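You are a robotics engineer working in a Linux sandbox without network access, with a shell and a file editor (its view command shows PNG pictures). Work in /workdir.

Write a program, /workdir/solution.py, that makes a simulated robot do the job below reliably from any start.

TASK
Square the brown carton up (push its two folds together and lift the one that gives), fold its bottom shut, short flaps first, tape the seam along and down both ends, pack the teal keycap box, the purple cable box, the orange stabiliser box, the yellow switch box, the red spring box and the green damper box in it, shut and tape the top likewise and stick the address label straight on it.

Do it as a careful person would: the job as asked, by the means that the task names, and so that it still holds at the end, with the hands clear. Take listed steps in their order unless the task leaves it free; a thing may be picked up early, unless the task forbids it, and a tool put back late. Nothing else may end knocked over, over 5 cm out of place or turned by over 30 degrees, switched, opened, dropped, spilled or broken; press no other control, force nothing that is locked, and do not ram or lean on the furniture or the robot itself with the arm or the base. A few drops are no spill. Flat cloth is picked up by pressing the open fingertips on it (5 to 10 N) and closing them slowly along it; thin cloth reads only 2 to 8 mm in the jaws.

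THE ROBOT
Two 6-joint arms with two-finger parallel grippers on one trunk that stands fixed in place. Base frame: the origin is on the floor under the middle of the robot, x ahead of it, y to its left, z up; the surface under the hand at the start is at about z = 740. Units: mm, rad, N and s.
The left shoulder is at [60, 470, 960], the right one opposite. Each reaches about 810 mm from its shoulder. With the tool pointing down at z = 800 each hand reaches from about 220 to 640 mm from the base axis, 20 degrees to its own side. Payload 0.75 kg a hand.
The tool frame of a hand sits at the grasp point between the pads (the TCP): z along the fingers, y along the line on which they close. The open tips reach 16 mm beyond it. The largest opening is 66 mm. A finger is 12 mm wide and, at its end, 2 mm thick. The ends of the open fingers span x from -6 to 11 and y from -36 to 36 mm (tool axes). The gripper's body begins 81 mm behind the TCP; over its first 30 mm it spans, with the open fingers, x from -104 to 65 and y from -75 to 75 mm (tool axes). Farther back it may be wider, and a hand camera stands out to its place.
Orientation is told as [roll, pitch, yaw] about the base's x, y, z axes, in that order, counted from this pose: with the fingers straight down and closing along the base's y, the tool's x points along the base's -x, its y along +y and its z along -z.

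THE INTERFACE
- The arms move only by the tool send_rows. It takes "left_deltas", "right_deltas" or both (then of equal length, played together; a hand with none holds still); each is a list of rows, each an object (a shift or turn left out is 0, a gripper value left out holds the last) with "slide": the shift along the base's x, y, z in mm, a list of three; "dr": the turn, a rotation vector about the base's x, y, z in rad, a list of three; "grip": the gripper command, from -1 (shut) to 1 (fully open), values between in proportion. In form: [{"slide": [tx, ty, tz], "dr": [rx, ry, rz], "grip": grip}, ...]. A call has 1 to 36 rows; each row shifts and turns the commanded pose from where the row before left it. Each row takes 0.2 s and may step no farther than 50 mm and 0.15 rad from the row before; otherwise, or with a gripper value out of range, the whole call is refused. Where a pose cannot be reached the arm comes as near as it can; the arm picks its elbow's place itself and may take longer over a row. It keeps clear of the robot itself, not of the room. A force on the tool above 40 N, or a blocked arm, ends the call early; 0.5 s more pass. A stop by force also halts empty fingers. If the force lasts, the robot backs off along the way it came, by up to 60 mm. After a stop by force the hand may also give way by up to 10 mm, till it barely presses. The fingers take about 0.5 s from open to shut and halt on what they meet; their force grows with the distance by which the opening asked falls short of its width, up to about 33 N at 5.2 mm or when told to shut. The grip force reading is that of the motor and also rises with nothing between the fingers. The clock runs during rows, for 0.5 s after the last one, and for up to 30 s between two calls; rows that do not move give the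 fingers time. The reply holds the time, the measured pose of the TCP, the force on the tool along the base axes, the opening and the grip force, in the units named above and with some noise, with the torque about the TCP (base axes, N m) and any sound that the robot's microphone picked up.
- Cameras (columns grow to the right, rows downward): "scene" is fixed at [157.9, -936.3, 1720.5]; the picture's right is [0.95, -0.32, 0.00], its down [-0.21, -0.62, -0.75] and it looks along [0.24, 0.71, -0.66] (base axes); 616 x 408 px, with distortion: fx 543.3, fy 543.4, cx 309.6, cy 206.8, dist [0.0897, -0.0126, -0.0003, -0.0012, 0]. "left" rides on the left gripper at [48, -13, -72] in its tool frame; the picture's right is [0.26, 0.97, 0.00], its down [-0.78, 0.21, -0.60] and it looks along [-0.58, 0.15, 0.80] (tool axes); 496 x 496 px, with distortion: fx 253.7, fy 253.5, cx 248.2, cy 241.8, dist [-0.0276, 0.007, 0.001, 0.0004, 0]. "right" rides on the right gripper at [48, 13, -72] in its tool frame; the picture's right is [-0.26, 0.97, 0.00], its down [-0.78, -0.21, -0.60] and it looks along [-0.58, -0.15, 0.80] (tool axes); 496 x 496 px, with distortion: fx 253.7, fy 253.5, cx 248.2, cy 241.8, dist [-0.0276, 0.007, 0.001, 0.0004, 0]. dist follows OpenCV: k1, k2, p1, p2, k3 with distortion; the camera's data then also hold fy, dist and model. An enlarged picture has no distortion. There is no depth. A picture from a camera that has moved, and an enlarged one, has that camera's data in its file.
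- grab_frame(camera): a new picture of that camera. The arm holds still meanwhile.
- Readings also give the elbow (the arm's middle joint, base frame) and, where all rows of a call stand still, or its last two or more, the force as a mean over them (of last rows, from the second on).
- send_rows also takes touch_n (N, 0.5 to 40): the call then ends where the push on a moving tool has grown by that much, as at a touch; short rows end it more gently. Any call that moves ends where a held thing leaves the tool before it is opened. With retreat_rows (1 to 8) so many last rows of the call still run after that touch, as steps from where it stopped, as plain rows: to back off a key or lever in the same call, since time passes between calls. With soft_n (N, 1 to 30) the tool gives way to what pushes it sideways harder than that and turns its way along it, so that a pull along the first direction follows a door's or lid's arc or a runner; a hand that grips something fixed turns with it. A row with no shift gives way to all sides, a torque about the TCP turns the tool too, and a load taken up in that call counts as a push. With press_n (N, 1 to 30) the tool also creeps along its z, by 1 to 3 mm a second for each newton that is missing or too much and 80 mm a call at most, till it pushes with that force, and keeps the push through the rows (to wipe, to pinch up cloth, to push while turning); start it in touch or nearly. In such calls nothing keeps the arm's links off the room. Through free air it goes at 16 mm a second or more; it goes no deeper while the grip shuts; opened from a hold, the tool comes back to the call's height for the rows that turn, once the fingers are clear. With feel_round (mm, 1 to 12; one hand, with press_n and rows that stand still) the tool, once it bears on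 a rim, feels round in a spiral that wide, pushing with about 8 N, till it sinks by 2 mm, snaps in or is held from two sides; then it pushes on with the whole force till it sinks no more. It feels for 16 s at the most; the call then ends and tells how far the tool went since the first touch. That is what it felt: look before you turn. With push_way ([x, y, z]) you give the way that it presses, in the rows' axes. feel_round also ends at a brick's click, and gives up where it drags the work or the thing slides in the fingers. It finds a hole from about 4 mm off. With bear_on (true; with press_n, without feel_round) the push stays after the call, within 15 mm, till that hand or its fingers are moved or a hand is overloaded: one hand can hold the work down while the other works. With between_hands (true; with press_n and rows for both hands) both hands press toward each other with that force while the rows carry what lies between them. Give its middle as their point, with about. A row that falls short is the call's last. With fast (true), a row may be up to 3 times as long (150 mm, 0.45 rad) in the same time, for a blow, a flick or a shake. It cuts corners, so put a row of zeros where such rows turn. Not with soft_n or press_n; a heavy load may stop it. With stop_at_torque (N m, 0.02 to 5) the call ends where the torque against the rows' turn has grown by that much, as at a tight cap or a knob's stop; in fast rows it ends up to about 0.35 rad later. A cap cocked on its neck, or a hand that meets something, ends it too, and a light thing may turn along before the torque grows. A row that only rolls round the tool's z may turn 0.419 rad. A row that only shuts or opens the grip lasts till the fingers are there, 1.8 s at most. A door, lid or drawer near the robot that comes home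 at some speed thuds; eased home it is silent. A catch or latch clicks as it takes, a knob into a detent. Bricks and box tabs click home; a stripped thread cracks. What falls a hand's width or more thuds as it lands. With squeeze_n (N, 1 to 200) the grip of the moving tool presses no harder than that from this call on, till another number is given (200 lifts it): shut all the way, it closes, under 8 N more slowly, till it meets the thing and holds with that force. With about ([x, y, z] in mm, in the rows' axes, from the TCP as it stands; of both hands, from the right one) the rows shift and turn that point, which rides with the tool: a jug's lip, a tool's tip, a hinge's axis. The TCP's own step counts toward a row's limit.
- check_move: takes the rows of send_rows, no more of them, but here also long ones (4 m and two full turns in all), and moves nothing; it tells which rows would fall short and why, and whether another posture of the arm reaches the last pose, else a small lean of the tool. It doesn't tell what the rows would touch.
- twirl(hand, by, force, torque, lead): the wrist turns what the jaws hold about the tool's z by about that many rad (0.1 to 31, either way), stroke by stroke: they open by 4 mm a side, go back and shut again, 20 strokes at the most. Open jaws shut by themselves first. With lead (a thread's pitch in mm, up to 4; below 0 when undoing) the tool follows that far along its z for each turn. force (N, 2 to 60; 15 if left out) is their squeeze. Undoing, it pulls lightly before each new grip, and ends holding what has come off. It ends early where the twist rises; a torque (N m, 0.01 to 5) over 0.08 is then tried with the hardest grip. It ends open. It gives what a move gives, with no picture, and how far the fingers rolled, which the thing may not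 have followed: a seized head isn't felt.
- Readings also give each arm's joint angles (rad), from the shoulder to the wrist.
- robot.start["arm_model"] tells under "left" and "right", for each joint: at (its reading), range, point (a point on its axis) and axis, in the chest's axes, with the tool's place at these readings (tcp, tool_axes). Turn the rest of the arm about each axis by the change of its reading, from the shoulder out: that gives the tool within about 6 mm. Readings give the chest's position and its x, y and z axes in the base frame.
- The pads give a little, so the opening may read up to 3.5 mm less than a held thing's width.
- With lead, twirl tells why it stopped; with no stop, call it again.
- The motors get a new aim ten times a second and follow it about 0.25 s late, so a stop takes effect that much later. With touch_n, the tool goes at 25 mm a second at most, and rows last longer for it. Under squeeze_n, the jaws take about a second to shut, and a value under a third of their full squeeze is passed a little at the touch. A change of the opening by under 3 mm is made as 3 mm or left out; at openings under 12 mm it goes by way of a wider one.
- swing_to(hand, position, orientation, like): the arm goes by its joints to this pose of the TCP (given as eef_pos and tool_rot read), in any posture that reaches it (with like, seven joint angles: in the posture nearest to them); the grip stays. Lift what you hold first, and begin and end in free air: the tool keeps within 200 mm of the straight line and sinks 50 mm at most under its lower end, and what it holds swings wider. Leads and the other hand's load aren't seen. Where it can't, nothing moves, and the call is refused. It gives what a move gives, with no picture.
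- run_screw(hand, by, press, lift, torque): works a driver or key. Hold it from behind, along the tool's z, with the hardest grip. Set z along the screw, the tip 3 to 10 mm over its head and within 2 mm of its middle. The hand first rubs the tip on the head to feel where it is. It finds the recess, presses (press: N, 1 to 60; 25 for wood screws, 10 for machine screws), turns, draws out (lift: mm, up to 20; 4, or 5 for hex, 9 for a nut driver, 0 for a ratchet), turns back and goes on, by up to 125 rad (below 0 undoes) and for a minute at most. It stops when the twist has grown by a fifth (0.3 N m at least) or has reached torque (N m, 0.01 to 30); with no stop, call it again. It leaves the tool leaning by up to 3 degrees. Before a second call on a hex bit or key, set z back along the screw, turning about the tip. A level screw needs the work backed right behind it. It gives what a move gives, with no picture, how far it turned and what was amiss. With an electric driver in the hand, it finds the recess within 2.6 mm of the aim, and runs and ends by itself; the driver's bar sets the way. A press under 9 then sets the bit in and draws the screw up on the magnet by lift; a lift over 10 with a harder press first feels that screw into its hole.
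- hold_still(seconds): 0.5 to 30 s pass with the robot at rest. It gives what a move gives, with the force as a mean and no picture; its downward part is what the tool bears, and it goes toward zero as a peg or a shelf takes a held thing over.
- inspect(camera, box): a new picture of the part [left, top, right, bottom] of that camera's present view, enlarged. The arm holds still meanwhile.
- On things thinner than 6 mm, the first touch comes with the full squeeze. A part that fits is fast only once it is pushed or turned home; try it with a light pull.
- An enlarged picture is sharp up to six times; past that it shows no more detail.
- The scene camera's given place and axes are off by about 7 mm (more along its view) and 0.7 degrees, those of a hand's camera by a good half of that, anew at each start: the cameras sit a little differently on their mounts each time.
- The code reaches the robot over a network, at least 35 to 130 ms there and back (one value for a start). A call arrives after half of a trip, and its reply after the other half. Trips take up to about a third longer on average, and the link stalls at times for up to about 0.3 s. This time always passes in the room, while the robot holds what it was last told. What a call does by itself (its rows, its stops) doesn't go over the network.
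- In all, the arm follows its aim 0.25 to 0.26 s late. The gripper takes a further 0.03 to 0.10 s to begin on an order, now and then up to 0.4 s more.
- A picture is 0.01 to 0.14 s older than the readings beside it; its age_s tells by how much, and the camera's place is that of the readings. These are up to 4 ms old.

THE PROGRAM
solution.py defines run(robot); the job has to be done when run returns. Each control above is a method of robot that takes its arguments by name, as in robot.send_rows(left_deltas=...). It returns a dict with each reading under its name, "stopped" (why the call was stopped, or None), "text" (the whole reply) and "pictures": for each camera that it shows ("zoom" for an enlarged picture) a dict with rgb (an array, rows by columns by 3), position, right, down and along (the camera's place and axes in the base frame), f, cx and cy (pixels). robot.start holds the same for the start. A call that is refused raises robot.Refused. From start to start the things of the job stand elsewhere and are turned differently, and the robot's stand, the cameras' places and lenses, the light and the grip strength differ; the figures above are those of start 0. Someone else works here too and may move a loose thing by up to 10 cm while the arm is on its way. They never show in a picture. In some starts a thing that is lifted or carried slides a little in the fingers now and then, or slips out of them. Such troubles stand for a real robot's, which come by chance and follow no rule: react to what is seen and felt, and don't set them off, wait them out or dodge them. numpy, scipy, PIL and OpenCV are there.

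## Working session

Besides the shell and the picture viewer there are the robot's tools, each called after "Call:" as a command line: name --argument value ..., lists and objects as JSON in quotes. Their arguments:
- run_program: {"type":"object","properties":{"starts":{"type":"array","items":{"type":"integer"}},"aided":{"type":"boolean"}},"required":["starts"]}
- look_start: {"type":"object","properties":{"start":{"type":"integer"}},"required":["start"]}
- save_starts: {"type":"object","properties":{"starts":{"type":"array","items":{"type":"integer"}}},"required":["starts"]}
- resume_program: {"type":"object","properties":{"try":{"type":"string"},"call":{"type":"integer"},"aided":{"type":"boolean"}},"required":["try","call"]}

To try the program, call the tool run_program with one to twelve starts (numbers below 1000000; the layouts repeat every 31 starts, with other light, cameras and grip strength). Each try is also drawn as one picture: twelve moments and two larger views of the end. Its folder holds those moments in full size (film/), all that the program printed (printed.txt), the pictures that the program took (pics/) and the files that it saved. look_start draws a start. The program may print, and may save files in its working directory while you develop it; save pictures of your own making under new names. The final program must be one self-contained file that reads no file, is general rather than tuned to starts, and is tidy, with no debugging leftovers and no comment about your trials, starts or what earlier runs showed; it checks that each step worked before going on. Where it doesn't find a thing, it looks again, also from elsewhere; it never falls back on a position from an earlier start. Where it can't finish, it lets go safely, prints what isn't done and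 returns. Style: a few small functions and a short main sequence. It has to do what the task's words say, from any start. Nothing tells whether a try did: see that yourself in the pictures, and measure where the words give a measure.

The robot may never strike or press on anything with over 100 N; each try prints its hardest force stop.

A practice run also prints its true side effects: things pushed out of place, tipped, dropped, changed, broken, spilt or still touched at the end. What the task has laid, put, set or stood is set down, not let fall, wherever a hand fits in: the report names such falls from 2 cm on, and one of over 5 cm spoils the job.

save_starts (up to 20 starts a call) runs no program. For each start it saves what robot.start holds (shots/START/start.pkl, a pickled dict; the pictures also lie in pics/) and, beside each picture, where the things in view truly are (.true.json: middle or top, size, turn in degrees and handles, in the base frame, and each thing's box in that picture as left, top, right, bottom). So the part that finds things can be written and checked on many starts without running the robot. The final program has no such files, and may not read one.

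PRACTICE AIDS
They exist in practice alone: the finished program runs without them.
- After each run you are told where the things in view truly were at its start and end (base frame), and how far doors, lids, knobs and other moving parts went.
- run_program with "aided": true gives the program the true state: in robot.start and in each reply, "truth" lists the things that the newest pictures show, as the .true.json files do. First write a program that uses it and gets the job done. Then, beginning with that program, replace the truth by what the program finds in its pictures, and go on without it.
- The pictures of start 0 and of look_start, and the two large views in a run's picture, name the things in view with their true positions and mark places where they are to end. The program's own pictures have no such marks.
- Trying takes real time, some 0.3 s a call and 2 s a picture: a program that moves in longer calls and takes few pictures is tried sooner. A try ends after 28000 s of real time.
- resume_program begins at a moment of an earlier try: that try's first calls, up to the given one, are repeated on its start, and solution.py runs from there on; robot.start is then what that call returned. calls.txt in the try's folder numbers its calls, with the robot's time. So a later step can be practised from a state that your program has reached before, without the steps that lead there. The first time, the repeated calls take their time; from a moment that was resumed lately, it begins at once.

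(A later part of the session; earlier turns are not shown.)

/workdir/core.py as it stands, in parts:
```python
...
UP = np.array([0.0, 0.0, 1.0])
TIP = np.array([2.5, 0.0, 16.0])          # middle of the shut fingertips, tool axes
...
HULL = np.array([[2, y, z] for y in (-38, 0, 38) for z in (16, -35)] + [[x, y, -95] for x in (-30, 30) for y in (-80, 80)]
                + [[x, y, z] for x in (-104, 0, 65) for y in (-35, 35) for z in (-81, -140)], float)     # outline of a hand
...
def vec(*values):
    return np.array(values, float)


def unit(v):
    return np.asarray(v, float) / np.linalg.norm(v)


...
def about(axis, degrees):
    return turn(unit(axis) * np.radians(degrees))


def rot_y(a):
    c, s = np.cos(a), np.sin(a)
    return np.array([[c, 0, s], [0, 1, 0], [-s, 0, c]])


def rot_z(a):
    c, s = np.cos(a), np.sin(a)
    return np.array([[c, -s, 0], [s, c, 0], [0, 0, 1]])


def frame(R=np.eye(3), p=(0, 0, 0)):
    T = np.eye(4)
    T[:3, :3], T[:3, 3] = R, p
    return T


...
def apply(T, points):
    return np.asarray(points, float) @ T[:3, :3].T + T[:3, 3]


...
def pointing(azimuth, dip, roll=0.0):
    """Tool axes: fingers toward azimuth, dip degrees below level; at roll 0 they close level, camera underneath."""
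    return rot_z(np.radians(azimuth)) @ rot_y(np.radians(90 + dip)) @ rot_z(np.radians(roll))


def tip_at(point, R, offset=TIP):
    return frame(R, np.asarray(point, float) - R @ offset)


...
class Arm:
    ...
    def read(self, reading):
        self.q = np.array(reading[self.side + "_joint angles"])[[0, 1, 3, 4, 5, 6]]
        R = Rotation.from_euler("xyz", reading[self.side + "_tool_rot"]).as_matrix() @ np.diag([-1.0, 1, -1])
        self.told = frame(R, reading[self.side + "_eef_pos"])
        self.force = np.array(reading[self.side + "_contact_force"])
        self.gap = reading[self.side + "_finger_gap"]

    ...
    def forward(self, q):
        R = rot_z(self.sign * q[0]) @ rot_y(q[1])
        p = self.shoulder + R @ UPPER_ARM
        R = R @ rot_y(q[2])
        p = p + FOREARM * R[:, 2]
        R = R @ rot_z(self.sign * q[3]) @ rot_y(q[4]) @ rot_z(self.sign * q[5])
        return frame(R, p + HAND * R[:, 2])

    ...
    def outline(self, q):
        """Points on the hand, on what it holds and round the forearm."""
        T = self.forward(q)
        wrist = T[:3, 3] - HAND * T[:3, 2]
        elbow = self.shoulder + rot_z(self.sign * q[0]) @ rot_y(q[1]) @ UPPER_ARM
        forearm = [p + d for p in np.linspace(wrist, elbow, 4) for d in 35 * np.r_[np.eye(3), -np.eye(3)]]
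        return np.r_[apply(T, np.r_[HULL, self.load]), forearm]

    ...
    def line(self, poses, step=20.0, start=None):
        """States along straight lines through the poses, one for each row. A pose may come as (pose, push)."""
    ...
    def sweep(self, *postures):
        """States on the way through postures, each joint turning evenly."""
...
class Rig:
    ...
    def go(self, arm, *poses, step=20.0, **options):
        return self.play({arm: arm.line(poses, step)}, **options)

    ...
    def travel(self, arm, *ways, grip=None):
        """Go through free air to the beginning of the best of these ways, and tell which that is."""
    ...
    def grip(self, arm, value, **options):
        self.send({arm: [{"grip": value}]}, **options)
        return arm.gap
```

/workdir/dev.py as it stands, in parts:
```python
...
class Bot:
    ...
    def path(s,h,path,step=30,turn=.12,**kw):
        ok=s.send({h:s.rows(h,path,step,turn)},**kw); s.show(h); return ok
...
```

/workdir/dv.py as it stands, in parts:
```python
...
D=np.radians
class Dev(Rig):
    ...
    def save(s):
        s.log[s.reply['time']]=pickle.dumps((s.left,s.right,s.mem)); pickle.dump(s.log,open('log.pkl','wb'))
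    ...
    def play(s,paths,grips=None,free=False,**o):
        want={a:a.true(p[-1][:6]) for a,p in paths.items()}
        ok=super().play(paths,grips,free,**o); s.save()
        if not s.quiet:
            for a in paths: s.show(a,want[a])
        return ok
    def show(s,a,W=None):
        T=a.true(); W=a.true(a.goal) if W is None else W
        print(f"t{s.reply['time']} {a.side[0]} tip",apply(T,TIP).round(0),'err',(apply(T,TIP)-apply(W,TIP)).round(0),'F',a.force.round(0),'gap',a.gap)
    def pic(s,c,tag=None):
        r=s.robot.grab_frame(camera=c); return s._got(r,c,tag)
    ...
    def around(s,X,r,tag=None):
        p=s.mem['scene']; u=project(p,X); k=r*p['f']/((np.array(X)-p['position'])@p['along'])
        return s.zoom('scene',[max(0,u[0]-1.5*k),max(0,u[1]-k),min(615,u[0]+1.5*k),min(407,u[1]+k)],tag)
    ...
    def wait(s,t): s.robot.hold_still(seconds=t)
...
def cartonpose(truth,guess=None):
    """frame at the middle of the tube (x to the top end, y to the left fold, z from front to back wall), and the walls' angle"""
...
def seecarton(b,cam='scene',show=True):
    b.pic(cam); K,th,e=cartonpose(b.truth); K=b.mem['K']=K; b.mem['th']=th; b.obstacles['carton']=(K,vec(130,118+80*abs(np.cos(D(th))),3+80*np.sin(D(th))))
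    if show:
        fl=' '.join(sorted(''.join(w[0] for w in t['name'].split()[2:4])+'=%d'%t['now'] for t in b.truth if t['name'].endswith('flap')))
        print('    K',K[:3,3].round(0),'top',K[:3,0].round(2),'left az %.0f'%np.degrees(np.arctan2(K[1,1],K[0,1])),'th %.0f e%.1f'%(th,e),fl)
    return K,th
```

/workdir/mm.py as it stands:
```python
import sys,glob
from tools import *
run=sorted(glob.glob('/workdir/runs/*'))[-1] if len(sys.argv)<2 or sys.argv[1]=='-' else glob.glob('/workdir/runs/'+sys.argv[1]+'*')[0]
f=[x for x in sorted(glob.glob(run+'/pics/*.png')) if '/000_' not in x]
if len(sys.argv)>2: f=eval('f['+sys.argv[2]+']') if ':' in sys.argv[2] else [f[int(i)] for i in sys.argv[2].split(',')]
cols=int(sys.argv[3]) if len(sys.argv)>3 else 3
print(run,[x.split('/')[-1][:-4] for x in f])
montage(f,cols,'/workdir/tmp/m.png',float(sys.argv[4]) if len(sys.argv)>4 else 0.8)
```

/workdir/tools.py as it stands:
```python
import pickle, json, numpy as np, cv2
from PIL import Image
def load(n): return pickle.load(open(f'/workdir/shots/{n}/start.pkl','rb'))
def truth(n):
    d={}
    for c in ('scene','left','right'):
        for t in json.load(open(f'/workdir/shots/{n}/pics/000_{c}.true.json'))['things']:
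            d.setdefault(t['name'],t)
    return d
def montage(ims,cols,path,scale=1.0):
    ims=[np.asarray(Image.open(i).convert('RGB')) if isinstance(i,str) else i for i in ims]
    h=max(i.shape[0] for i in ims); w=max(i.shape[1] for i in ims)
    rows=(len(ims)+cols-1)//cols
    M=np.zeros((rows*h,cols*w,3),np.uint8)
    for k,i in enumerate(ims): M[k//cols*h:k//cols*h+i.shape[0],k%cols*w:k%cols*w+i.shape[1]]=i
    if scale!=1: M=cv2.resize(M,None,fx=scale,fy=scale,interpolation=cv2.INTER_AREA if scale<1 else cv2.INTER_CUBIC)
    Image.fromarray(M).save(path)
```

View /workdir/tmp/m.png

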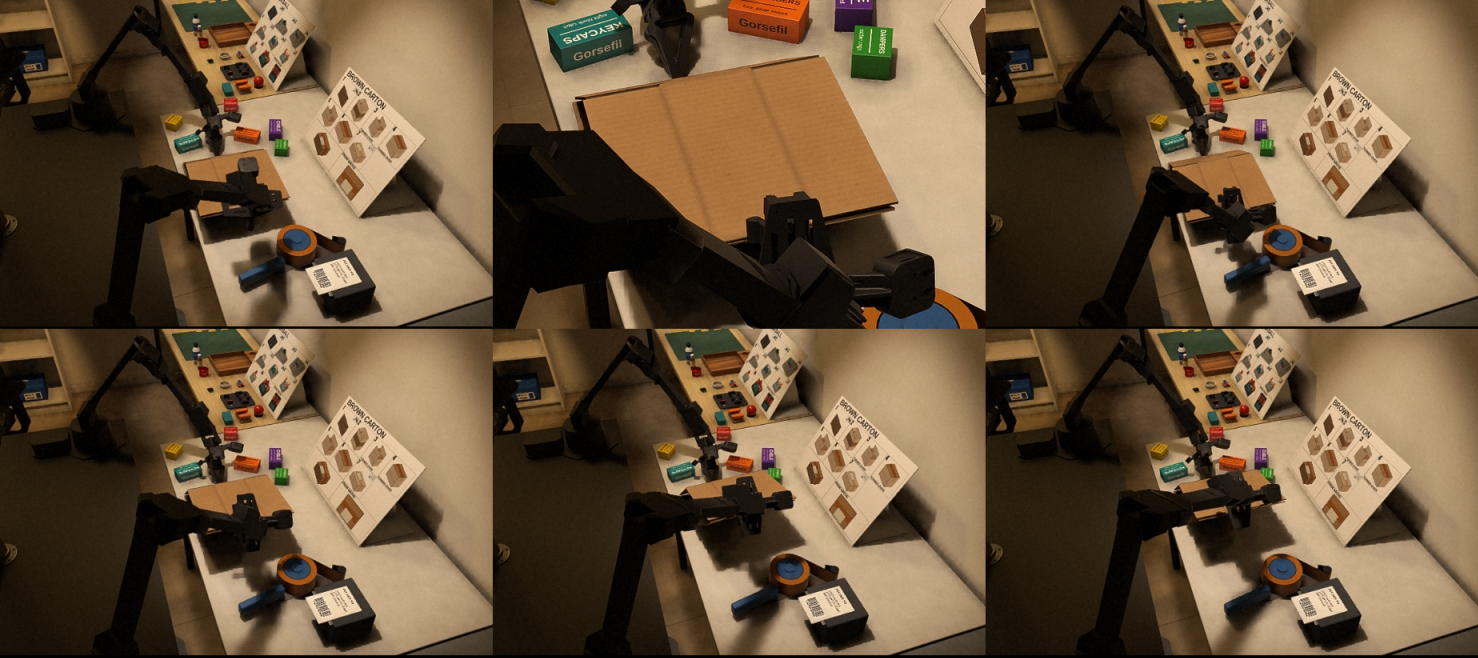

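```bash
cd /workdir; cat > solution.py <<'EOF'
import sys; sys.path.insert(0,'/workdir')
from dv import *
def run(robot):
    b=Dev(robot,'016'); L,R=b.arms; b.quiet=True
    C=frame(about(UP,-3),[428,88,0]); Q=C[:3,:3]; Y=Q[:,1]
    P=lambda y,z,x=0: apply(C,[x,y,z])
    RR=lambda d,r=0: Q@pointing(90,d,r); RL=lambda d: Q@pointing(-90,d,-90)
    def arc(t): return P(-115-160*np.cos(D(t)),743+160*np.sin(D(t)))
    def dg(t): return unit(P(115,743)-arc(t))
    b.play({R:R.line([(tip_at(arc(t)-3*Y,RR(55)),2*dg(t)) for t in (85,70,55)]+[tip_at(arc(40)-25*dg(55),RR(55))],12)}); seecarton(b)
    g=50; R.point=vec(2.5,g/2,16)
    def V(t,f,d,s=0,up=0):
        a=g*(np.sin(D(d))+np.cos(D(d))/np.tan(D(max(t,d))))
        return (tip_at(arc(t)+(s+a-3)*Y+(3+up)*UP,RR(d,90),R.point),np.asarray(f,float))
    b.play({R:R.line([V(30,[0,0,0],65,-25,50)])},{R:g/33-1},free=True); b.show(R); b.around([428,-50,830],160)
    b.play({R:R.line([V(30,[0,0,0],65,-25,0)],10)}); seecarton(b)
    s=0
    for t,f,d in ((33,3,65),(50,4,65),(70,4,65),(92,5,60)):
        s=-(t-33)*.7
        b.play({R:R.line([V(t,f*dg(t),d,s)],10),L:L.line([(tip_at(P(117+s,741),RL(43)),-f*Y-4*UP)],10)}); b.show(R); seecarton(b)
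    b.play({R:R.line([V(97,3*Y-12*UP,58,s)],6)}); b.show(R); seecarton(b); b.around([428,0,830],160)
    b.play({L:L.line([tip_at(P(150+s,770),RL(45)),tip_at(P(330,860),RL(60))],25)}); seecarton(b)
    for t,f in ((110,11),(125,9),(142,7)):
        b.play({R:R.line([V(t,2*Y-f*UP,58,s)],8)}); b.show(R); seecarton(b)
    b.around([428,0,830],160)
    b.wait(5)
    b.play({R:R.line([V(t,-1*UP,58,s) for t in (125,110,95)]+[V(85,[0,0,0],55,s-20,40)],10)}); seecarton(b)
    b.wait(10); seecarton(b)
EOF
T=30.7 python3 dry.py 2>&1 | grep -v "K \[" | tail -1
```

```text
dry ok 62.4
```

Call:
resume_program --try "016_start0" --call 24 --aided true

```text
start 0: the program ran to its end; ended at 83 s after 31 calls; force stops 0; side effects: none; picture: runs/033_start0/film.png
truly, at the start (base frame, mm): brown carton middle [476.0, 90.0, 742.0], turned -90.0 degrees; teal keycap box middle [350.0, 297.0, 758.0], turned -171.0 degrees; brown carton inside top [434.0, 90.0, 823.0], turned -90.0 degrees; purple cable box middle [675.0, 276.0, 758.0], turned -111.0 degrees; orange stabiliser box middle [565.0, 276.0, 758.0], turned -35.0 degrees; yellow switch box middle [327.0, 436.0, 758.0], turned 48.0 degrees; red spring box middle [566.0, 486.0, 758.0], turned 163.0 degrees; green damper box middle [657.0, 169.0, 758.0], turned -115.0 degrees; address label middle [561.0, -400.0, 815.0], turned -90.0 degrees; brown carton back bottom flap middle [387.0, -70.0, 751.0], turned to 0.0 degrees (shut 90.0, open 0.0); brown carton front bottom flap middle [387.0, 90.0, 742.0], turned to 0.0 degrees (shut 90.0, open 0.0); brown carton left bottom flap middle [391.0, 125.0, 748.0], turned to 0.0 degrees (shut 90.0, open 0.0); brown carton right bottom flap middle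 [391.0, -105.0, 745.0], turned to -0.0 degrees (shut 90.0, open 0.0); brown carton back wall middle [476.0, -70.0, 751.0], turned to 178.0 degrees (shut 90.0, open 0.0); brown carton left wall middle [476.0, 125.0, 748.0], turned to 2.0 degrees (shut 90.0, open 0.0); brown carton right wall middle [476.0, -105.0, 745.0], turned to 2.0 degrees (shut 90.0, open 0.0)
truly, at the end (base frame, mm): brown carton middle [438.0, 53.0, 742.0], turned -94.0 degrees; teal keycap box middle [350.0, 297.0, 758.0], turned -171.0 degrees; brown carton inside top [396.0, 55.0, 823.0], turned -94.0 degrees; purple cable box middle [675.0, 276.0, 758.0], turned -111.0 degrees; orange stabiliser box middle [565.0, 276.0, 758.0], turned -35.0 degrees; yellow switch box middle [327.0, 436.0, 758.0], turned 48.0 degrees; red spring box middle [566.0, 486.0, 758.0], turned 163.0 degrees; green damper box middle [657.0, 169.0, 758.0], turned -115.0 degrees; address label middle [561.0, -400.0, 815.0], turned -90.0 degrees; brown carton right wall middle [431.0, -61.0, 824.0], turned to 91.9 degrees (shut 90.0, open 0.0); brown carton right bottom flap middle [346.0, -56.0, 824.0], turned to 0.0 degrees (shut 90.0, open 0.0); brown carton back wall middle [438.0, 58.0, 905.0], turned to 88.1 degrees (shut 90.0, open 0.0); brown carton right top flap middle [516.0, -66.0, 824.0], turned to -0.0 degrees (shut 90.0, open 0.0); brown carton back bottom flap middle [350.0, 64.0, 905.0], turned to 0.0 degrees (shut 90.0, open 0.0); brown carton back top flap middle [527.0, 53.0, 905.0], turned to 0.0 degrees (shut 90.0, open 0.0); brown carton left wall middle [445.0, 172.0, 824.0], turned to 91.9 degrees (shut 90.0, open 0.0)
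truly, parts that move: brown carton back bottom flap turns from 90 (shut) to 0 (open) degrees: 0 at the start, 0 to 0 on the way, 0 at the end; brown carton front bottom flap turns from 90 (shut) to 0 (open) degrees: 0 at the start, 0 to 0.1 on the way, 0.1 at the end; brown carton left bottom flap turns from 90 (shut) to 0 (open) degrees: 0 at the start, 0 to 0 on the way, 0 at the end; brown carton right bottom flap turns from 90 (shut) to 0 (open) degrees: -0 at the start, -0 to 0.1 on the way, 0 at the end; brown carton back wall turns from 90 (shut) to 0 (open) degrees: 178 at the start, 45 to 178 on the way, 88.1 at the end; brown carton left wall turns from 90 (shut) to 0 (open) degrees: 2 at the start, 2 to 97.9 on the way, 91.9 at the end; brown carton right wall turns from 90 (shut) to 0 (open) degrees: 2 at the start, 2 to 135 on the way, 91.9 at the end; brown carton left top flap turns from 90 (shut) to 0 (open) degrees: 0 at the start, 0 to 0 on the way, 0 at the end
resumed at 30.7 30.7
    K [429.  26. 787.] top [ 1.   -0.04 -0.  ] left az 88 th 33 e0.5 lb=0 lt=0 rb=0 rt=0
t39.2 r tip [ 413. -163.  860.] err [0. 0. 0.] F [-6. -5.  1.] gap 49.9
    K [429.  23. 784.] top [ 1.   -0.04 -0.  ] left az 88 th 30 e0.5 lb=0 lt=0 rb=0 rt=0
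t43.3 r tip [ 414. -130.  822.] err [-2.  1. -1.] F [-8. -6.  1.] gap 50.2
    K [429.  24. 786.] top [ 1.   -0.04 -0.  ] left az 88 th 32 e0.5 lb=0 lt=0 rb=0 rt=0
t45.5 r tip [ 417. -109.  861.] err [-0.  3.  3.] F [ 0. -1. -5.] gap 50.2
    K [431.  30. 806.] top [ 1.   -0.04 -0.  ] left az 88 th 52 e0.5 lb=0 lt=0 rb=0 rt=0
t47.7 r tip [421. -79. 884.] err [ 1.  1. -2.] F [-8. -9.  2.] gap 51.6
    K [434.  42. 818.] top [ 1.   -0.04 -0.  ] left az 88 th 67 e0.6 bb=0 lb=0 lt=0 rb=0 rt=0
t49.7 r tip [422. -42. 894.] err [1. 3. 1.] F [-6. -7.  7.] gap 51.1
    K [435.  58. 824.] top [ 1.   -0.06 -0.  ] left az 87 th 90 e0.5 bb=0 lb=0 lt=0 rb=0 rt=0
t51.2 r tip [422. -30. 893.] err [1. 3. 1.] F [-3. -5. 15.] gap 52.1
    K [435.  64. 824.] top [ 1.   -0.06  0.  ] left az 87 th 95 e0.6 bb=0 lb=0 lt=0 rb=0 rt=0
    K [435.  64. 823.] top [ 1.   -0.05  0.  ] left az 87 th 95 e0.6 bb=0 bt=0 fb=0 ft=0 rb=0 rt=0
t57.0 r tip [424.  -1. 886.] err [1. 4. 2.] F [-4. -3. 13.] gap 52.1
    K [436.  82. 820.] top [ 1.   -0.05  0.  ] left az 87 th 108 e0.6 bb=0 bt=0 fb=0 ft=0 rb=0 rt=0
t59.1 r tip [420.  22. 847.] err [ -4.  -1. -17.] F [-7. -8.  6.] gap 50.2
    K [434.  93. 800.] top [ 1.   -0.05 -0.  ] left az 87 th 135 e0.5 bb=0 fb=0 ft=0 rb=0 rt=0
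t61.3 r tip [430.  44. 846.] err [ 4.  2. 15.] F [ -8. -15.  21.] gap 49.9
    K [443. 113. 800.] top [ 1.   -0.06 -0.  ] left az 87 th 135 e0.5 bb=0 fb=0 ft=0 rb=0 rt=0
    K [438.  55. 824.] top [ 1.   -0.06  0.  ] left az 86 th 92 e0.5 bb=0 bt=0 rb=0 rt=0
    K [438.  55. 824.] top [ 1.   -0.06  0.  ] left az 86 th 92 e0.5 bb=0 bt=0 rb=0 rt=0
```

```bash
cd /workdir; cp solution.py tmp/overbend.py; tail -2 runs/033_start0/calls.txt; cat >> dv.py <<'EOF'
def fake(b): return b.robot.__class__.__name__=='Fake'
def axes(z,y):
    y=unit(y); z=unit(z-y*(y@z)); return np.column_stack([np.cross(y,z),y,z])
EOF
cat > solution.py <<'EOF'
import sys; sys.path.insert(0,'/workdir')
from dv import *
def run(robot):
    b=Dev(robot,'033'); L,R=b.arms; b.quiet=True; R.point=TIP
    K=b.mem['K']; yaw0=np.arctan2(K[1,0],K[0,0]); goal=vec(420,30); g=36
    def at(t,c):
        f=t*np.pi/2; return frame(rot_z(yaw0+t*(D(15)-yaw0))@rot_y(f),[*(K[:2,3]+t*(goal-K[:2,3])),740+c+130*np.sin(f)+83*np.cos(f)])
    def hand(a,K,out=0,f=0):
        s=-a.sign; w=pointing(-s*78,32)[:,2]
        T=tip_at(apply(K,[-10,s*(119+out),15]),axes(w,s*K[:3,0]))
        return (T,-s*f*K[:3,1]) if f else T
    for a in b.arms: b.travel(a,[hand(a,K,45)]+[hand(a,at(t,20)) for t in np.linspace(0,1,7)],grip=g/33-1); b.show(a); print(np.degrees(a.q).round())
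    b.play({a:a.line([hand(a,K,3),hand(a,K,0,8)],8) for a in b.arms}); b.show(L); b.show(R); seecarton(b)
    for ts in ((0,.1,.2,.3),(.4,.5,.6,.7),(.8,.9,1)):
        b.play({a:a.line([hand(a,at(t,22),0,8) for t in ts],15) for a in b.arms}); b.show(L); b.show(R); seecarton(b); print(at(ts[-1],22)[:3,3].round())
    b.play({a:a.line([hand(a,at(1,-2),0,8)],8) for a in b.arms}); seecarton(b)
    b.play({a:a.line([hand(a,at(1,0),0,0),hand(a,at(1,0),45)],8) for a in b.arms}); seecarton(b); b.around([410,20,860],200)
EOF
python3 dry.py 2>&1 | grep -v "K \[" | tail -12
```

```text
54 82.5 s hold_still
55 82.6 s grab_frame
t84.7 l tip [441. 232. 815.] err [0. 0. 0.] F [ 0. -0.  0.] gap 36.0
t84.7 r tip [426.  -5. 815.] err [0. 0. 0.] F [-1.  1. -0.] gap 36.0
t87.6 l tip [430. 207. 913.] err [0. 0. 0.] F [ 0. -0.  0.] gap 36.0
t87.6 r tip [439. -31. 913.] err [0. 0. 0.] F [-1.  1. -0.] gap 36.0
[436.  88. 895.]
t90.1 l tip [416. 174. 931.] err [0. 0. 0.] F [ 0. -0.  0.] gap 36.0
t90.1 r tip [455. -61. 931.] err [0. 0. 0.] F [-1.  1. -0.] gap 36.0
[427.  55. 916.]
t92.2 l tip [404. 149. 902.] err [0. 0. 0.] F [ 0. -0.  0.] gap 36.0
t92.2 r tip [465. -81. 902.] err [0. 0. 0.] F [-1.  1. -0.] gap 36.0
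[420.  30. 892.]
dry ok 96.4
```

```bash
cd /workdir; python3 - <<'EOF'
s=open('dv.py').read()
s=s.replace("    b.pic(cam); K,th,e=cartonpose(b.truth);","    if fake(b): return b.mem['K'],b.mem['th']\n    b.pic(cam); K,th,e=cartonpose(b.truth);")
s=s.replace("    return K,th\ndef fake","    b.save(); return K,th\ndef fake")
open('dv.py','w').write(s)
s=open('solution.py').read()
s=s.replace("K=b.mem['K'];","b.mem['K']=frame(about(UP,-4),[438,55,824]); K,th=seecarton(b);")
open('solution.py','w').write(s)
EOF
python3 dry.py 2>&1 | grep -v "K \[" | head -6;python3 dry.py 2>&1 | tail -1
```

```text
resumed at 71.8 1000000000.0
t75.9 l tip [439. 219. 839.] err [0. 0. 0.] F [ 0. -0.  0.] gap 36.0
[  10.   31.  109.   71.   62. -133.]
t81.6 r tip [ 417. -108.  839.] err [0. 0. 0.] F [-1.  1. -0.] gap 36.0
[  28.   30.  111.   91.   46. -132.]
t83.9 l tip [436. 174. 839.] err [0. 0. 0.] F [ 0. -0.  0.] gap 36.0
dry ok 95.2
```

Call:
resume_program --try "033_start0" --call 55 --aided true

```text
start 0: the program ran to its end; ended at 109 s after 16 calls; force stops 0; side effects: post carton left is still touched; picture: runs/034_start0/film.png
truly, at the start (base frame, mm): brown carton middle [476.0, 90.0, 742.0], turned -90.0 degrees; teal keycap box middle [350.0, 297.0, 758.0], turned -171.0 degrees; brown carton inside top [434.0, 90.0, 823.0], turned -90.0 degrees; purple cable box middle [675.0, 276.0, 758.0], turned -111.0 degrees; orange stabiliser box middle [565.0, 276.0, 758.0], turned -35.0 degrees; yellow switch box middle [327.0, 436.0, 758.0], turned 48.0 degrees; red spring box middle [566.0, 486.0, 758.0], turned 163.0 degrees; green damper box middle [657.0, 169.0, 758.0], turned -115.0 degrees; address label middle [561.0, -400.0,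 815.0], turned -90.0 degrees; brown carton back bottom flap middle [387.0, -70.0, 751.0], turned to 0.0 degrees (shut 90.0, open 0.0); brown carton front bottom flap middle [387.0, 90.0, 742.0], turned to 0.0 degrees (shut 90.0, open 0.0); brown carton left bottom flap middle [391.0, 125.0, 748.0], turned to 0.0 degrees (shut 90.0, open 0.0); brown carton right bottom flap middle [391.0, -105.0, 745.0], turned to -0.0 degrees (shut 90.0, open 0.0); brown carton back wall middle [476.0, -70.0, 751.0], turned to 178.0 degrees (shut 90.0, open 0.0); brown carton left wall middle [476.0, 125.0, 748.0], turned to 2.0 degrees (shut 90.0, open 0.0); brown carton right wall middle [476.0, -105.0, 745.0], turned to 2.0 degrees (shut 90.0, open 0.0)
truly, at the end (base frame, mm): brown carton middle [425.0, 170.0, 742.0], turned -92.0 degrees; teal keycap box middle [350.0, 312.0, 758.0], turned 179.0 degrees; purple cable box middle [675.0, 276.0, 758.0], turned -111.0 degrees; orange stabiliser box middle [572.0, 296.0, 758.0], turned -40.0 degrees; yellow switch box middle [327.0, 436.0, 758.0], turned 48.0 degrees; red spring box middle [566.0, 486.0, 758.0], turned 163.0 degrees; green damper box middle [657.0, 169.0, 758.0], turned -115.0 degrees; address label middle [561.0, -400.0, 815.0], turned -90.0 degrees; brown carton left wall middle [427.0, 238.0, 809.0], turned to 53.0 degrees (shut 90.0, open 0.0); brown carton left bottom flap middle [342.0, 241.0, 809.0], turned to 0.0 degrees (shut 90.0, open 0.0); brown carton left top flap middle [512.0, 236.0, 809.0], turned to 0.0 degrees (shut 90.0, open 0.0); brown carton back wall middle [422.0, 74.0, 873.0], turned to 127.0 degrees (shut 90.0, open 0.0); brown carton back bottom flap middle [333.0, 77.0, 873.0],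 turned to 0.0 degrees (shut 90.0, open 0.0); brown carton right top flap middle [504.0, 3.0, 806.0], turned to -0.0 degrees (shut 90.0, open 0.0); brown carton right wall middle [419.0, 6.0, 806.0], turned to 53.0 degrees (shut 90.0, open 0.0); brown carton front bottom flap middle [336.0, 173.0, 742.0], turned to 0.2 degrees (shut 90.0, open 0.0)
truly, parts that move: brown carton back bottom flap turns from 90 (shut) to 0 (open) degrees: 0 at the start, 0 to 0 on the way, 0 at the end; brown carton front bottom flap turns from 90 (shut) to 0 (open) degrees: 0 at the start, 0 to 0.2 on the way, 0.2 at the end; brown carton left bottom flap turns from 90 (shut) to 0 (open) degrees: 0 at the start, 0 to 0 on the way, 0 at the end; brown carton right bottom flap turns from 90 (shut) to 0 (open) degrees: -0 at the start, -0 to 0.1 on the way, 0 at the end; brown carton back wall turns from 90 (shut) to 0 (open) degrees: 178 at the start, 45 to 178 on the way, 127 at the end; brown carton left wall turns from 90 (shut) to 0 (open) degrees: 2 at the start, 2 to 135 on the way, 53 at the end; brown carton right wall turns from 90 (shut) to 0 (open) degrees: 2 at the start, 2 to 135 on the way, 53 at the end; brown carton left top flap turns from 90 (shut) to 0 (open) degrees: 0 at the start, 0 to 0 on the way, 0 at the end
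resumed at 71.8 82.6
    K [438.  55. 824.] top [ 1.   -0.06  0.  ] left az 86 th 92 e0.5 bb=0 bt=0 fb=0 rb=0 rt=0
t86.8 l tip [440. 220. 839.] err [0. 0. 0.] F [1. 1. 2.] gap 36.0
[  10.   32.  108.   71.   63. -132.]
t93.4 r tip [ 420. -108.  839.] err [0. 0. 0.] F [1. 0. 3.] gap 36.0
[  27.   31.  109.   88.   48. -130.]
t96.0 l tip [434. 169. 843.] err [-2. -6.  4.] F [-2.  4. -2.] gap 36.0
t96.0 r tip [414. -58. 836.] err [-7.  5. -3.] F [-5. -6.  3.] gap 36.0
    K [439.  59. 829.] top [ 0.99 -0.11  0.  ] left az 84 th 67 e0.5 bb=0 lb=0 lt=0 rb=0 rt=0
t98.8 l tip [423. 158. 916.] err [-3. -9.  3.] F [-3. -1. -1.] gap 36.0
t98.8 r tip [427. -61. 911.] err [-8. 11. -2.] F [-8. -4.  2.] gap 36.0
    K [433.  85. 822.] top [ 0.99 -0.14 -0.  ] left az 82 th 76 e0.6 bb=0 lb=0 lt=0 rb=0 rt=0
[433.  48. 895.]
t101.5 l tip [413. 150. 931.] err [-2. -7.  0.] F [1. 0. 3.] gap 36.0
t101.5 r tip [445. -65. 929.] err [-8. 13. -2.] F [1. 0. 3.] gap 36.0
    K [433.  85. 822.] top [ 0.99 -0.14 -0.  ] left az 82 th 76 e0.6 bb=0 bt=0 lb=0 lt=0 rt=0
[425.  38. 916.]
t103.9 l tip [404. 143. 907.] err [-0. -6.  5.] F [ 3. -1.  3.] gap 35.8
t103.9 r tip [457. -68. 907.] err [-8. 13.  5.] F [ 7.  2. -6.] gap 36.0
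    K [428.  94. 812.] top [ 1.   -0.05  0.  ] left az 87 th 58 e0.6 bb=0 bt=0 lb=0 lt=0 rt=0
[420.  30. 892.]
    K [424. 110. 799.] top [ 1.   -0.04 -0.  ] left az 88 th 43 e0.6 bb=0 bt=0 lb=0 lt=0 rt=0
    K [423. 122. 808.] top [ 1.   -0.03 -0.  ] left az 88 th 53 e0.6 bb=0 fb=0 lb=0 lt=0 rt=0
```

```bash
cd /workdir; python3 mm.py - -7: 4 0.6
```

```text
/workdir/runs/034_start0 ['078_scene', '080_scene', '082_scene', '084_scene', '086_scene', '088_scene', '089_zoom']
```

View /workdir/tmp/m.png

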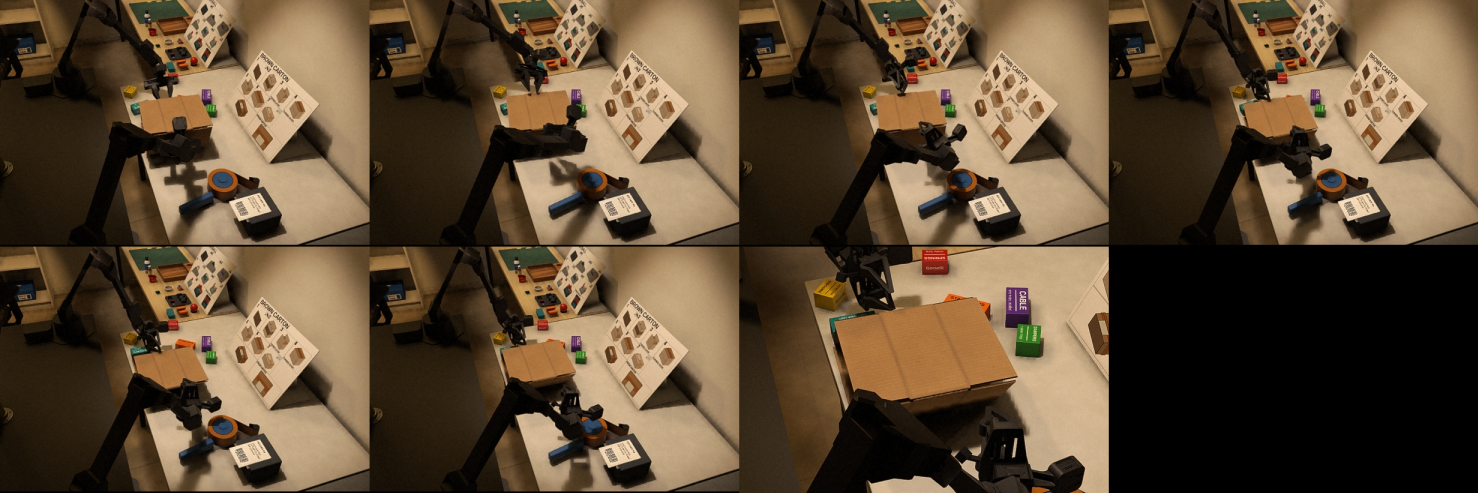

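```bash
cd /workdir; cp solution.py tmp/clamp.py; cat > solution.py <<'EOF'
import sys; sys.path.insert(0,'/workdir')
from dv import *
def run(robot):
    b=Dev(robot,'033'); L,R=b.arms; b.quiet=True; R.point=TIP
    b.mem['K']=frame(about(UP,-4),[438,55,824]); K,th=seecarton(b)
    b.go(R,tip_at([330,-250,960],pointing(60,60,90)),step=30,free=True)
    h=80
    yaw0=np.arctan2(K[1,0],K[0,0]); goal=vec(410,30)
    def at(t,c):
        f=t*np.pi/2; return frame(rot_z(yaw0+t*(D(15)-yaw0))@rot_y(f),[*(K[:2,3]+t*(goal-K[:2,3])),740+c+130*np.sin(f)+(h+3)*np.cos(f)])
    Hs=[frame(pointing(az,0,roll),vec(-112,5,h+1.5)) for az,roll in ((-38,90),)]
    back=lambda d: frame(p=[0,0,-d])
    n=b.travel(L,*[[K@H@back(55),K@H]+[at(t,15)@H for t in np.linspace(.1,1,10)]+[at(1,0)@H@back(60)] for H in Hs],grip=.5); H=Hs[n]; b.show(L); print(n,np.degrees(L.q).round())
    b.go(L,K@H,step=12); b.show(L); print(b.grip(L,-1)); seecarton(b)
    for ts in ((.1,.2,.3),(.4,.5,.6),(.7,.8,.9,1)):
        b.go(L,*[at(t,12)@H for t in ts],step=15); b.show(L); seecarton(b); print(np.degrees(L.q).round())
    b.go(L,at(1,0)@H,step=6); b.show(L); seecarton(b)
    b.grip(L,0.2); b.go(L,at(1,0)@H@back(60)); seecarton(b); b.around([410,20,860],200)
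EOF
python3 dry.py 2>&1 | grep -v "K \[" | tail -12
```

```text
0 [  72.   27.  142. -150.   81.   85.]
t86.8 l tip [340.  59. 906.] err [0. 0. 0.] F [ 0. -0.  0.] gap 49.5
0
t90.4 l tip [ 380.   43. 1002.] err [0. 0. 0.] F [ 0. -0.  0.] gap 0
[  62.    7.  118. -120.   24.   57.]
t92.5 l tip [ 430.   38. 1033.] err [0. 0. 0.] F [ 0. -0.  0.] gap 0
[ 51.  10.  94. -10.  26. -37.]
t95.0 l tip [489.  48. 980.] err [0. 0. 0.] F [ 0. -0.  0.] gap 0
[ 37.  29.  69.  28.  54. -49.]
t96.5 l tip [489.  48. 968.] err [0. 0. 0.] F [ 0. -0.  0.] gap 0
dry ok 98.9
last unreachable [ 393.   46. 1036.] [array([ 57.,   7., 106., -55.,  16.,  -1.]), array([ 57.,   7., 106., 125., -16., 179.])] [  58.    6.  110.  101.  -16. -159.]
```

Call:
resume_program --try "033_start0" --call 55 --aided true

```text
start 0: the program ran to its end; ended at 115 s after 19 calls; force stops 0; side effects: none; picture: runs/035_start0/film.png
truly, at the start (base frame, mm): brown carton middle [476.0, 90.0, 742.0], turned -90.0 degrees; teal keycap box middle [350.0, 297.0, 758.0], turned -171.0 degrees; brown carton inside top [434.0, 90.0, 823.0], turned -90.0 degrees; purple cable box middle [675.0, 276.0, 758.0], turned -111.0 degrees; orange stabiliser box middle [565.0, 276.0, 758.0], turned -35.0 degrees; yellow switch box middle [327.0, 436.0, 758.0], turned 48.0 degrees; red spring box middle [566.0, 486.0, 758.0], turned 163.0 degrees; green damper box middle [657.0, 169.0, 758.0], turned -115.0 degrees; address label middle [561.0, -400.0, 815.0], turned -90.0 degrees; brown carton back bottom flap middle [387.0, -70.0, 751.0], turned to 0.0 degrees (shut 90.0, open 0.0); brown carton front bottom flap middle [387.0, 90.0, 742.0], turned to 0.0 degrees (shut 90.0, open 0.0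); brown carton left bottom flap middle [391.0, 125.0, 748.0], turned to 0.0 degrees (shut 90.0, open 0.0); brown carton right bottom flap middle [391.0, -105.0, 745.0], turned to -0.0 degrees (shut 90.0, open 0.0); brown carton back wall middle [476.0, -70.0, 751.0], turned to 178.0 degrees (shut 90.0, open 0.0); brown carton left wall middle [476.0, 125.0, 748.0], turned to 2.0 degrees (shut 90.0, open 0.0); brown carton right wall middle [476.0, -105.0, 745.0], turned to 2.0 degrees (shut 90.0, open 0.0)
truly, at the end (base frame, mm): brown carton middle [475.0, 48.0, 742.0], turned -93.0 degrees; teal keycap box middle [350.0, 297.0, 758.0], turned -171.0 degrees; purple cable box middle [675.0, 276.0, 758.0], turned -111.0 degrees; orange stabiliser box middle [565.0, 276.0, 758.0], turned -35.0 degrees; yellow switch box middle [327.0, 436.0, 758.0], turned 48.0 degrees; red spring box middle [566.0, 486.0, 758.0], turned 163.0 degrees; green damper box middle [657.0, 169.0, 758.0], turned -115.0 degrees; address label middle [561.0, -400.0, 815.0], turned -90.0 degrees; brown carton back wall middle [474.0, 40.0, 905.0], turned to 93.0 degrees (shut 90.0, open 0.0); brown carton back top flap middle [563.0, 36.0, 905.0], turned to 0.0 degrees (shut 90.0, open 0.0); brown carton back bottom flap middle [386.0, 44.0, 900.0], turned to 7.5 degrees (shut 90.0, open 0.0); brown carton left wall middle [480.0, 161.0, 824.0], turned to 87.0 degrees (shut 90.0, open 0.0); brown carton left top flap middle [565.0, 157.0, 824.0], turned to 0.0 degrees (shut 90.0, open 0.0); brown carton left bottom flap middle [395.0, 165.0, 824.0], turned to 0.0 degrees (shut 90.0, open 0.0); brown carton right bottom flap middle [385.0, -69.0, 823.0], turned to 0.0 degrees (shut 90.0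, open 0.0); brown carton right wall middle [469.0, -72.0, 824.0], turned to 87.0 degrees (shut 90.0, open 0.0)
truly, parts that move: brown carton back bottom flap turns from 90 (shut) to 0 (open) degrees: 0 at the start, 0 to 22.6 on the way, 7.5 at the end; brown carton front bottom flap turns from 90 (shut) to 0 (open) degrees: 0 at the start, 0 to 3 on the way, 1.3 at the end; brown carton left bottom flap turns from 90 (shut) to 0 (open) degrees: 0 at the start, 0 to 0 on the way, 0 at the end; brown carton right bottom flap turns from 90 (shut) to 0 (open) degrees: -0 at the start, -0 to -0 on the way, 0 at the end; brown carton back wall turns from 90 (shut) to 0 (open) degrees: 178 at the start, 83.9 to 178 on the way, 93 at the end; brown carton left wall turns from 90 (shut) to 0 (open) degrees: 2 at the start, 2 to 96.1 on the way, 87 at the end; brown carton right wall turns from 90 (shut) to 0 (open) degrees: 2 at the start, 2 to 96.1 on the way, 87 at the end; brown carton right top flap turns from 90 (shut) to 0 (open) degrees: -0 at the start, -0 to -0 on the way, -0 at the end
resumed at 71.8 82.6
    K [438.  55. 824.] top [ 1.   -0.06  0.  ] left az 86 th 92 e0.5 bb=0 bt=0 rb=0 rt=0
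t98.6 l tip [302.  92. 913.] err [0. 0. 0.] F [-0. -3.  7.] gap 49.2
0 [  70.   24.  143. -153.   77.   83.]
t100.6 l tip [340.  59. 901.] err [-1.  1. -4.] F [-4.  5.  6.] gap 49.2
0.0
    K [473.  44. 824.] top [ 1.   -0.04  0.  ] left az 88 th 87 e0.6 bb=8 bt=0 fb=1 lb=0 rb=0
t104.8 l tip [381.  47. 995.] err [ 2.  4. -7.] F [-0. -2. -5.] gap 0.0
    K [475.  44. 824.] top [ 1.   -0.05  0.  ] left az 87 th 87 e0.5 bb=7 bt=0 fb=1 lb=0 rb=0
[  61.    7.  118. -116.   24.   55.]
t107.1 l tip [ 432.   40. 1017.] err [  1.   2. -16.] F [-6.  6. -3.] gap 0.0
    K [475.  44. 824.] top [ 1.   -0.05  0.  ] left az 87 th 87 e0.6 bb=7 bt=0 lb=0 lt=0 rb=0
[ 51.  12.  93. -11.  28. -36.]
t110.0 l tip [490.  52. 960.] err [  1.   4. -20.] F [-10.   6.  -3.] gap 0.0
    K [475.  44. 824.] top [ 1.   -0.05  0.  ] left az 87 th 87 e0.6 bb=7 bt=0 lb=0 lt=0 rt=0
[ 37.  31.  68.  27.  55. -48.]
t111.7 l tip [492.  51. 949.] err [  2.   3. -19.] F [ 3. -2.  4.] gap 0.0
    K [475.  44. 824.] top [ 1.   -0.05  0.  ] left az 87 th 87 e0.6 bb=7 bt=0 lb=0 lt=0 rt=0
    K [475.  44. 824.] top [ 1.   -0.05  0.  ] left az 87 th 87 e0.6 bb=7 bt=0 lb=0 lt=0 rb=0
```

```bash
cd /workdir; python3 mm.py - -7: 4 0.6
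```

```text
/workdir/runs/035_start0 ['082_scene', '084_scene', '086_scene', '088_scene', '090_scene', '093_scene', '094_zoom']
```

View /workdir/tmp/m.png

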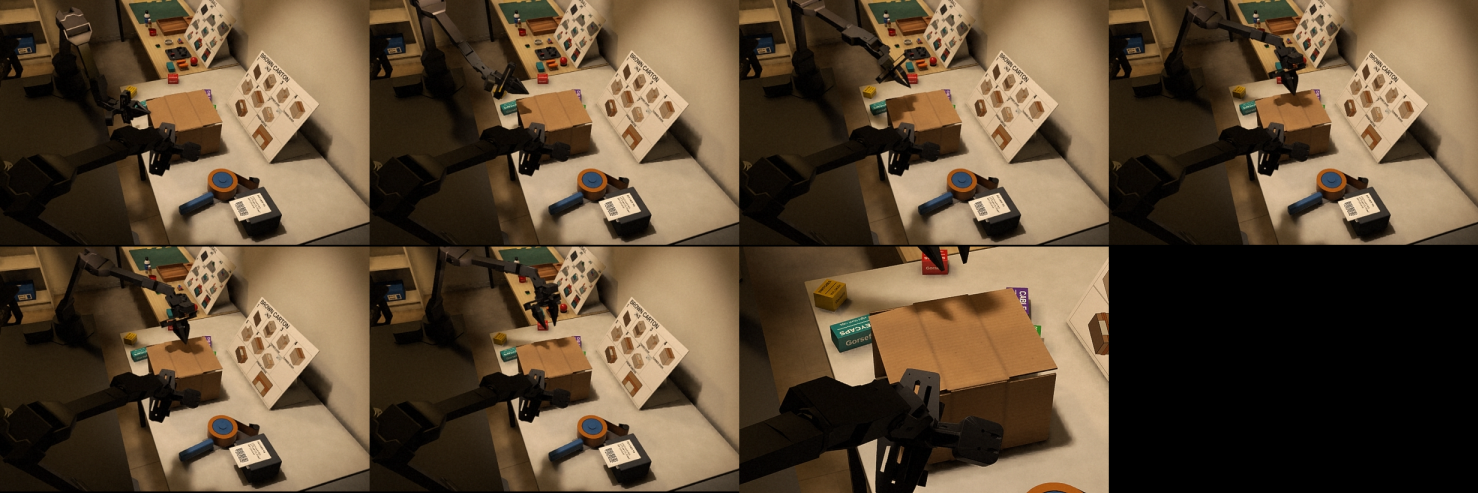

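```bash
cd /workdir; cp solution.py tmp/pinch.py; ls runs/035_start0/film; tail -19 runs/035_start0/calls.txt | head -8 | tr '\n' ';'; cat > solution.py <<'EOF'
import sys; sys.path.insert(0,'/workdir')
from dv import *
def run(robot):
    b=Dev(robot); b.quiet=True; rng=np.random.default_rng(1); out=[]
    for a in b.arms: a.friction=lambda q: np.zeros(6)
    b.save=lambda: None
    for i in range(14):
        Q={}
        for a in b.arms:
            while True:
                q=rng.uniform([-0.5,-0.8,0.7,-1.6,0.5,-1.5],[0.3,0.8,2.5,1.6,1.7,1.5])
                path=a.sweep(q); P=np.concatenate([a.outline(s[:6]) for s in path[1:]])
                if P[:,2].min()>(900 if i else 870) and (a.outline(q)[:,2].min()>930) and ((P[:,0]<600)|(P[:,2]>1150)).all() and a.outline(q)[:len(HULL),0].min()>130 and a.forward(q)[2,3]<1150: break
            Q[a]=q
        for sgn in (1,-1):
            b.play({a:a.sweep(Q[a]-sgn*0.07) for a in b.arms})
            ok=b.play({a:[np.r_[q,0,0,0] for q in np.linspace(Q[a]-sgn*0.07,Q[a],6)[1:]] for a in b.arms})
            for a in b.arms: out.append((a.side,sgn,ok,Q[a],a.q.copy(),a.aim.copy(),a.told.copy()))
    pickle.dump(out,open('sag.pkl','wb'))
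EOF
python3 - <<'EOF'
from tools import *; import glob
f=sorted(glob.glob('/workdir/runs/035_start0/film/*')); montage(f[:9],3,'/workdir/tmp/m.png',0.7)
EOF
timeout 100 python3 dry.py | tail -1
```

```text
00_82s.png
01_83s.png
02_83s.png
03_93s.png
04_99s.png
05_102s.png
06_105s.png
07_107s.png
08_110s.png
09_112s.png
10_115s.png
11_115s.png
56 82.7 s grab_frame;57 85.2 s send_rows;58 93.2 s send_rows;59 98.6 s send_rows;60 100.6 s send_rows;61 101.8 s send_rows;62 101.9 s grab_frame;63 104.8 s send_rows;dry ok 133.6
```

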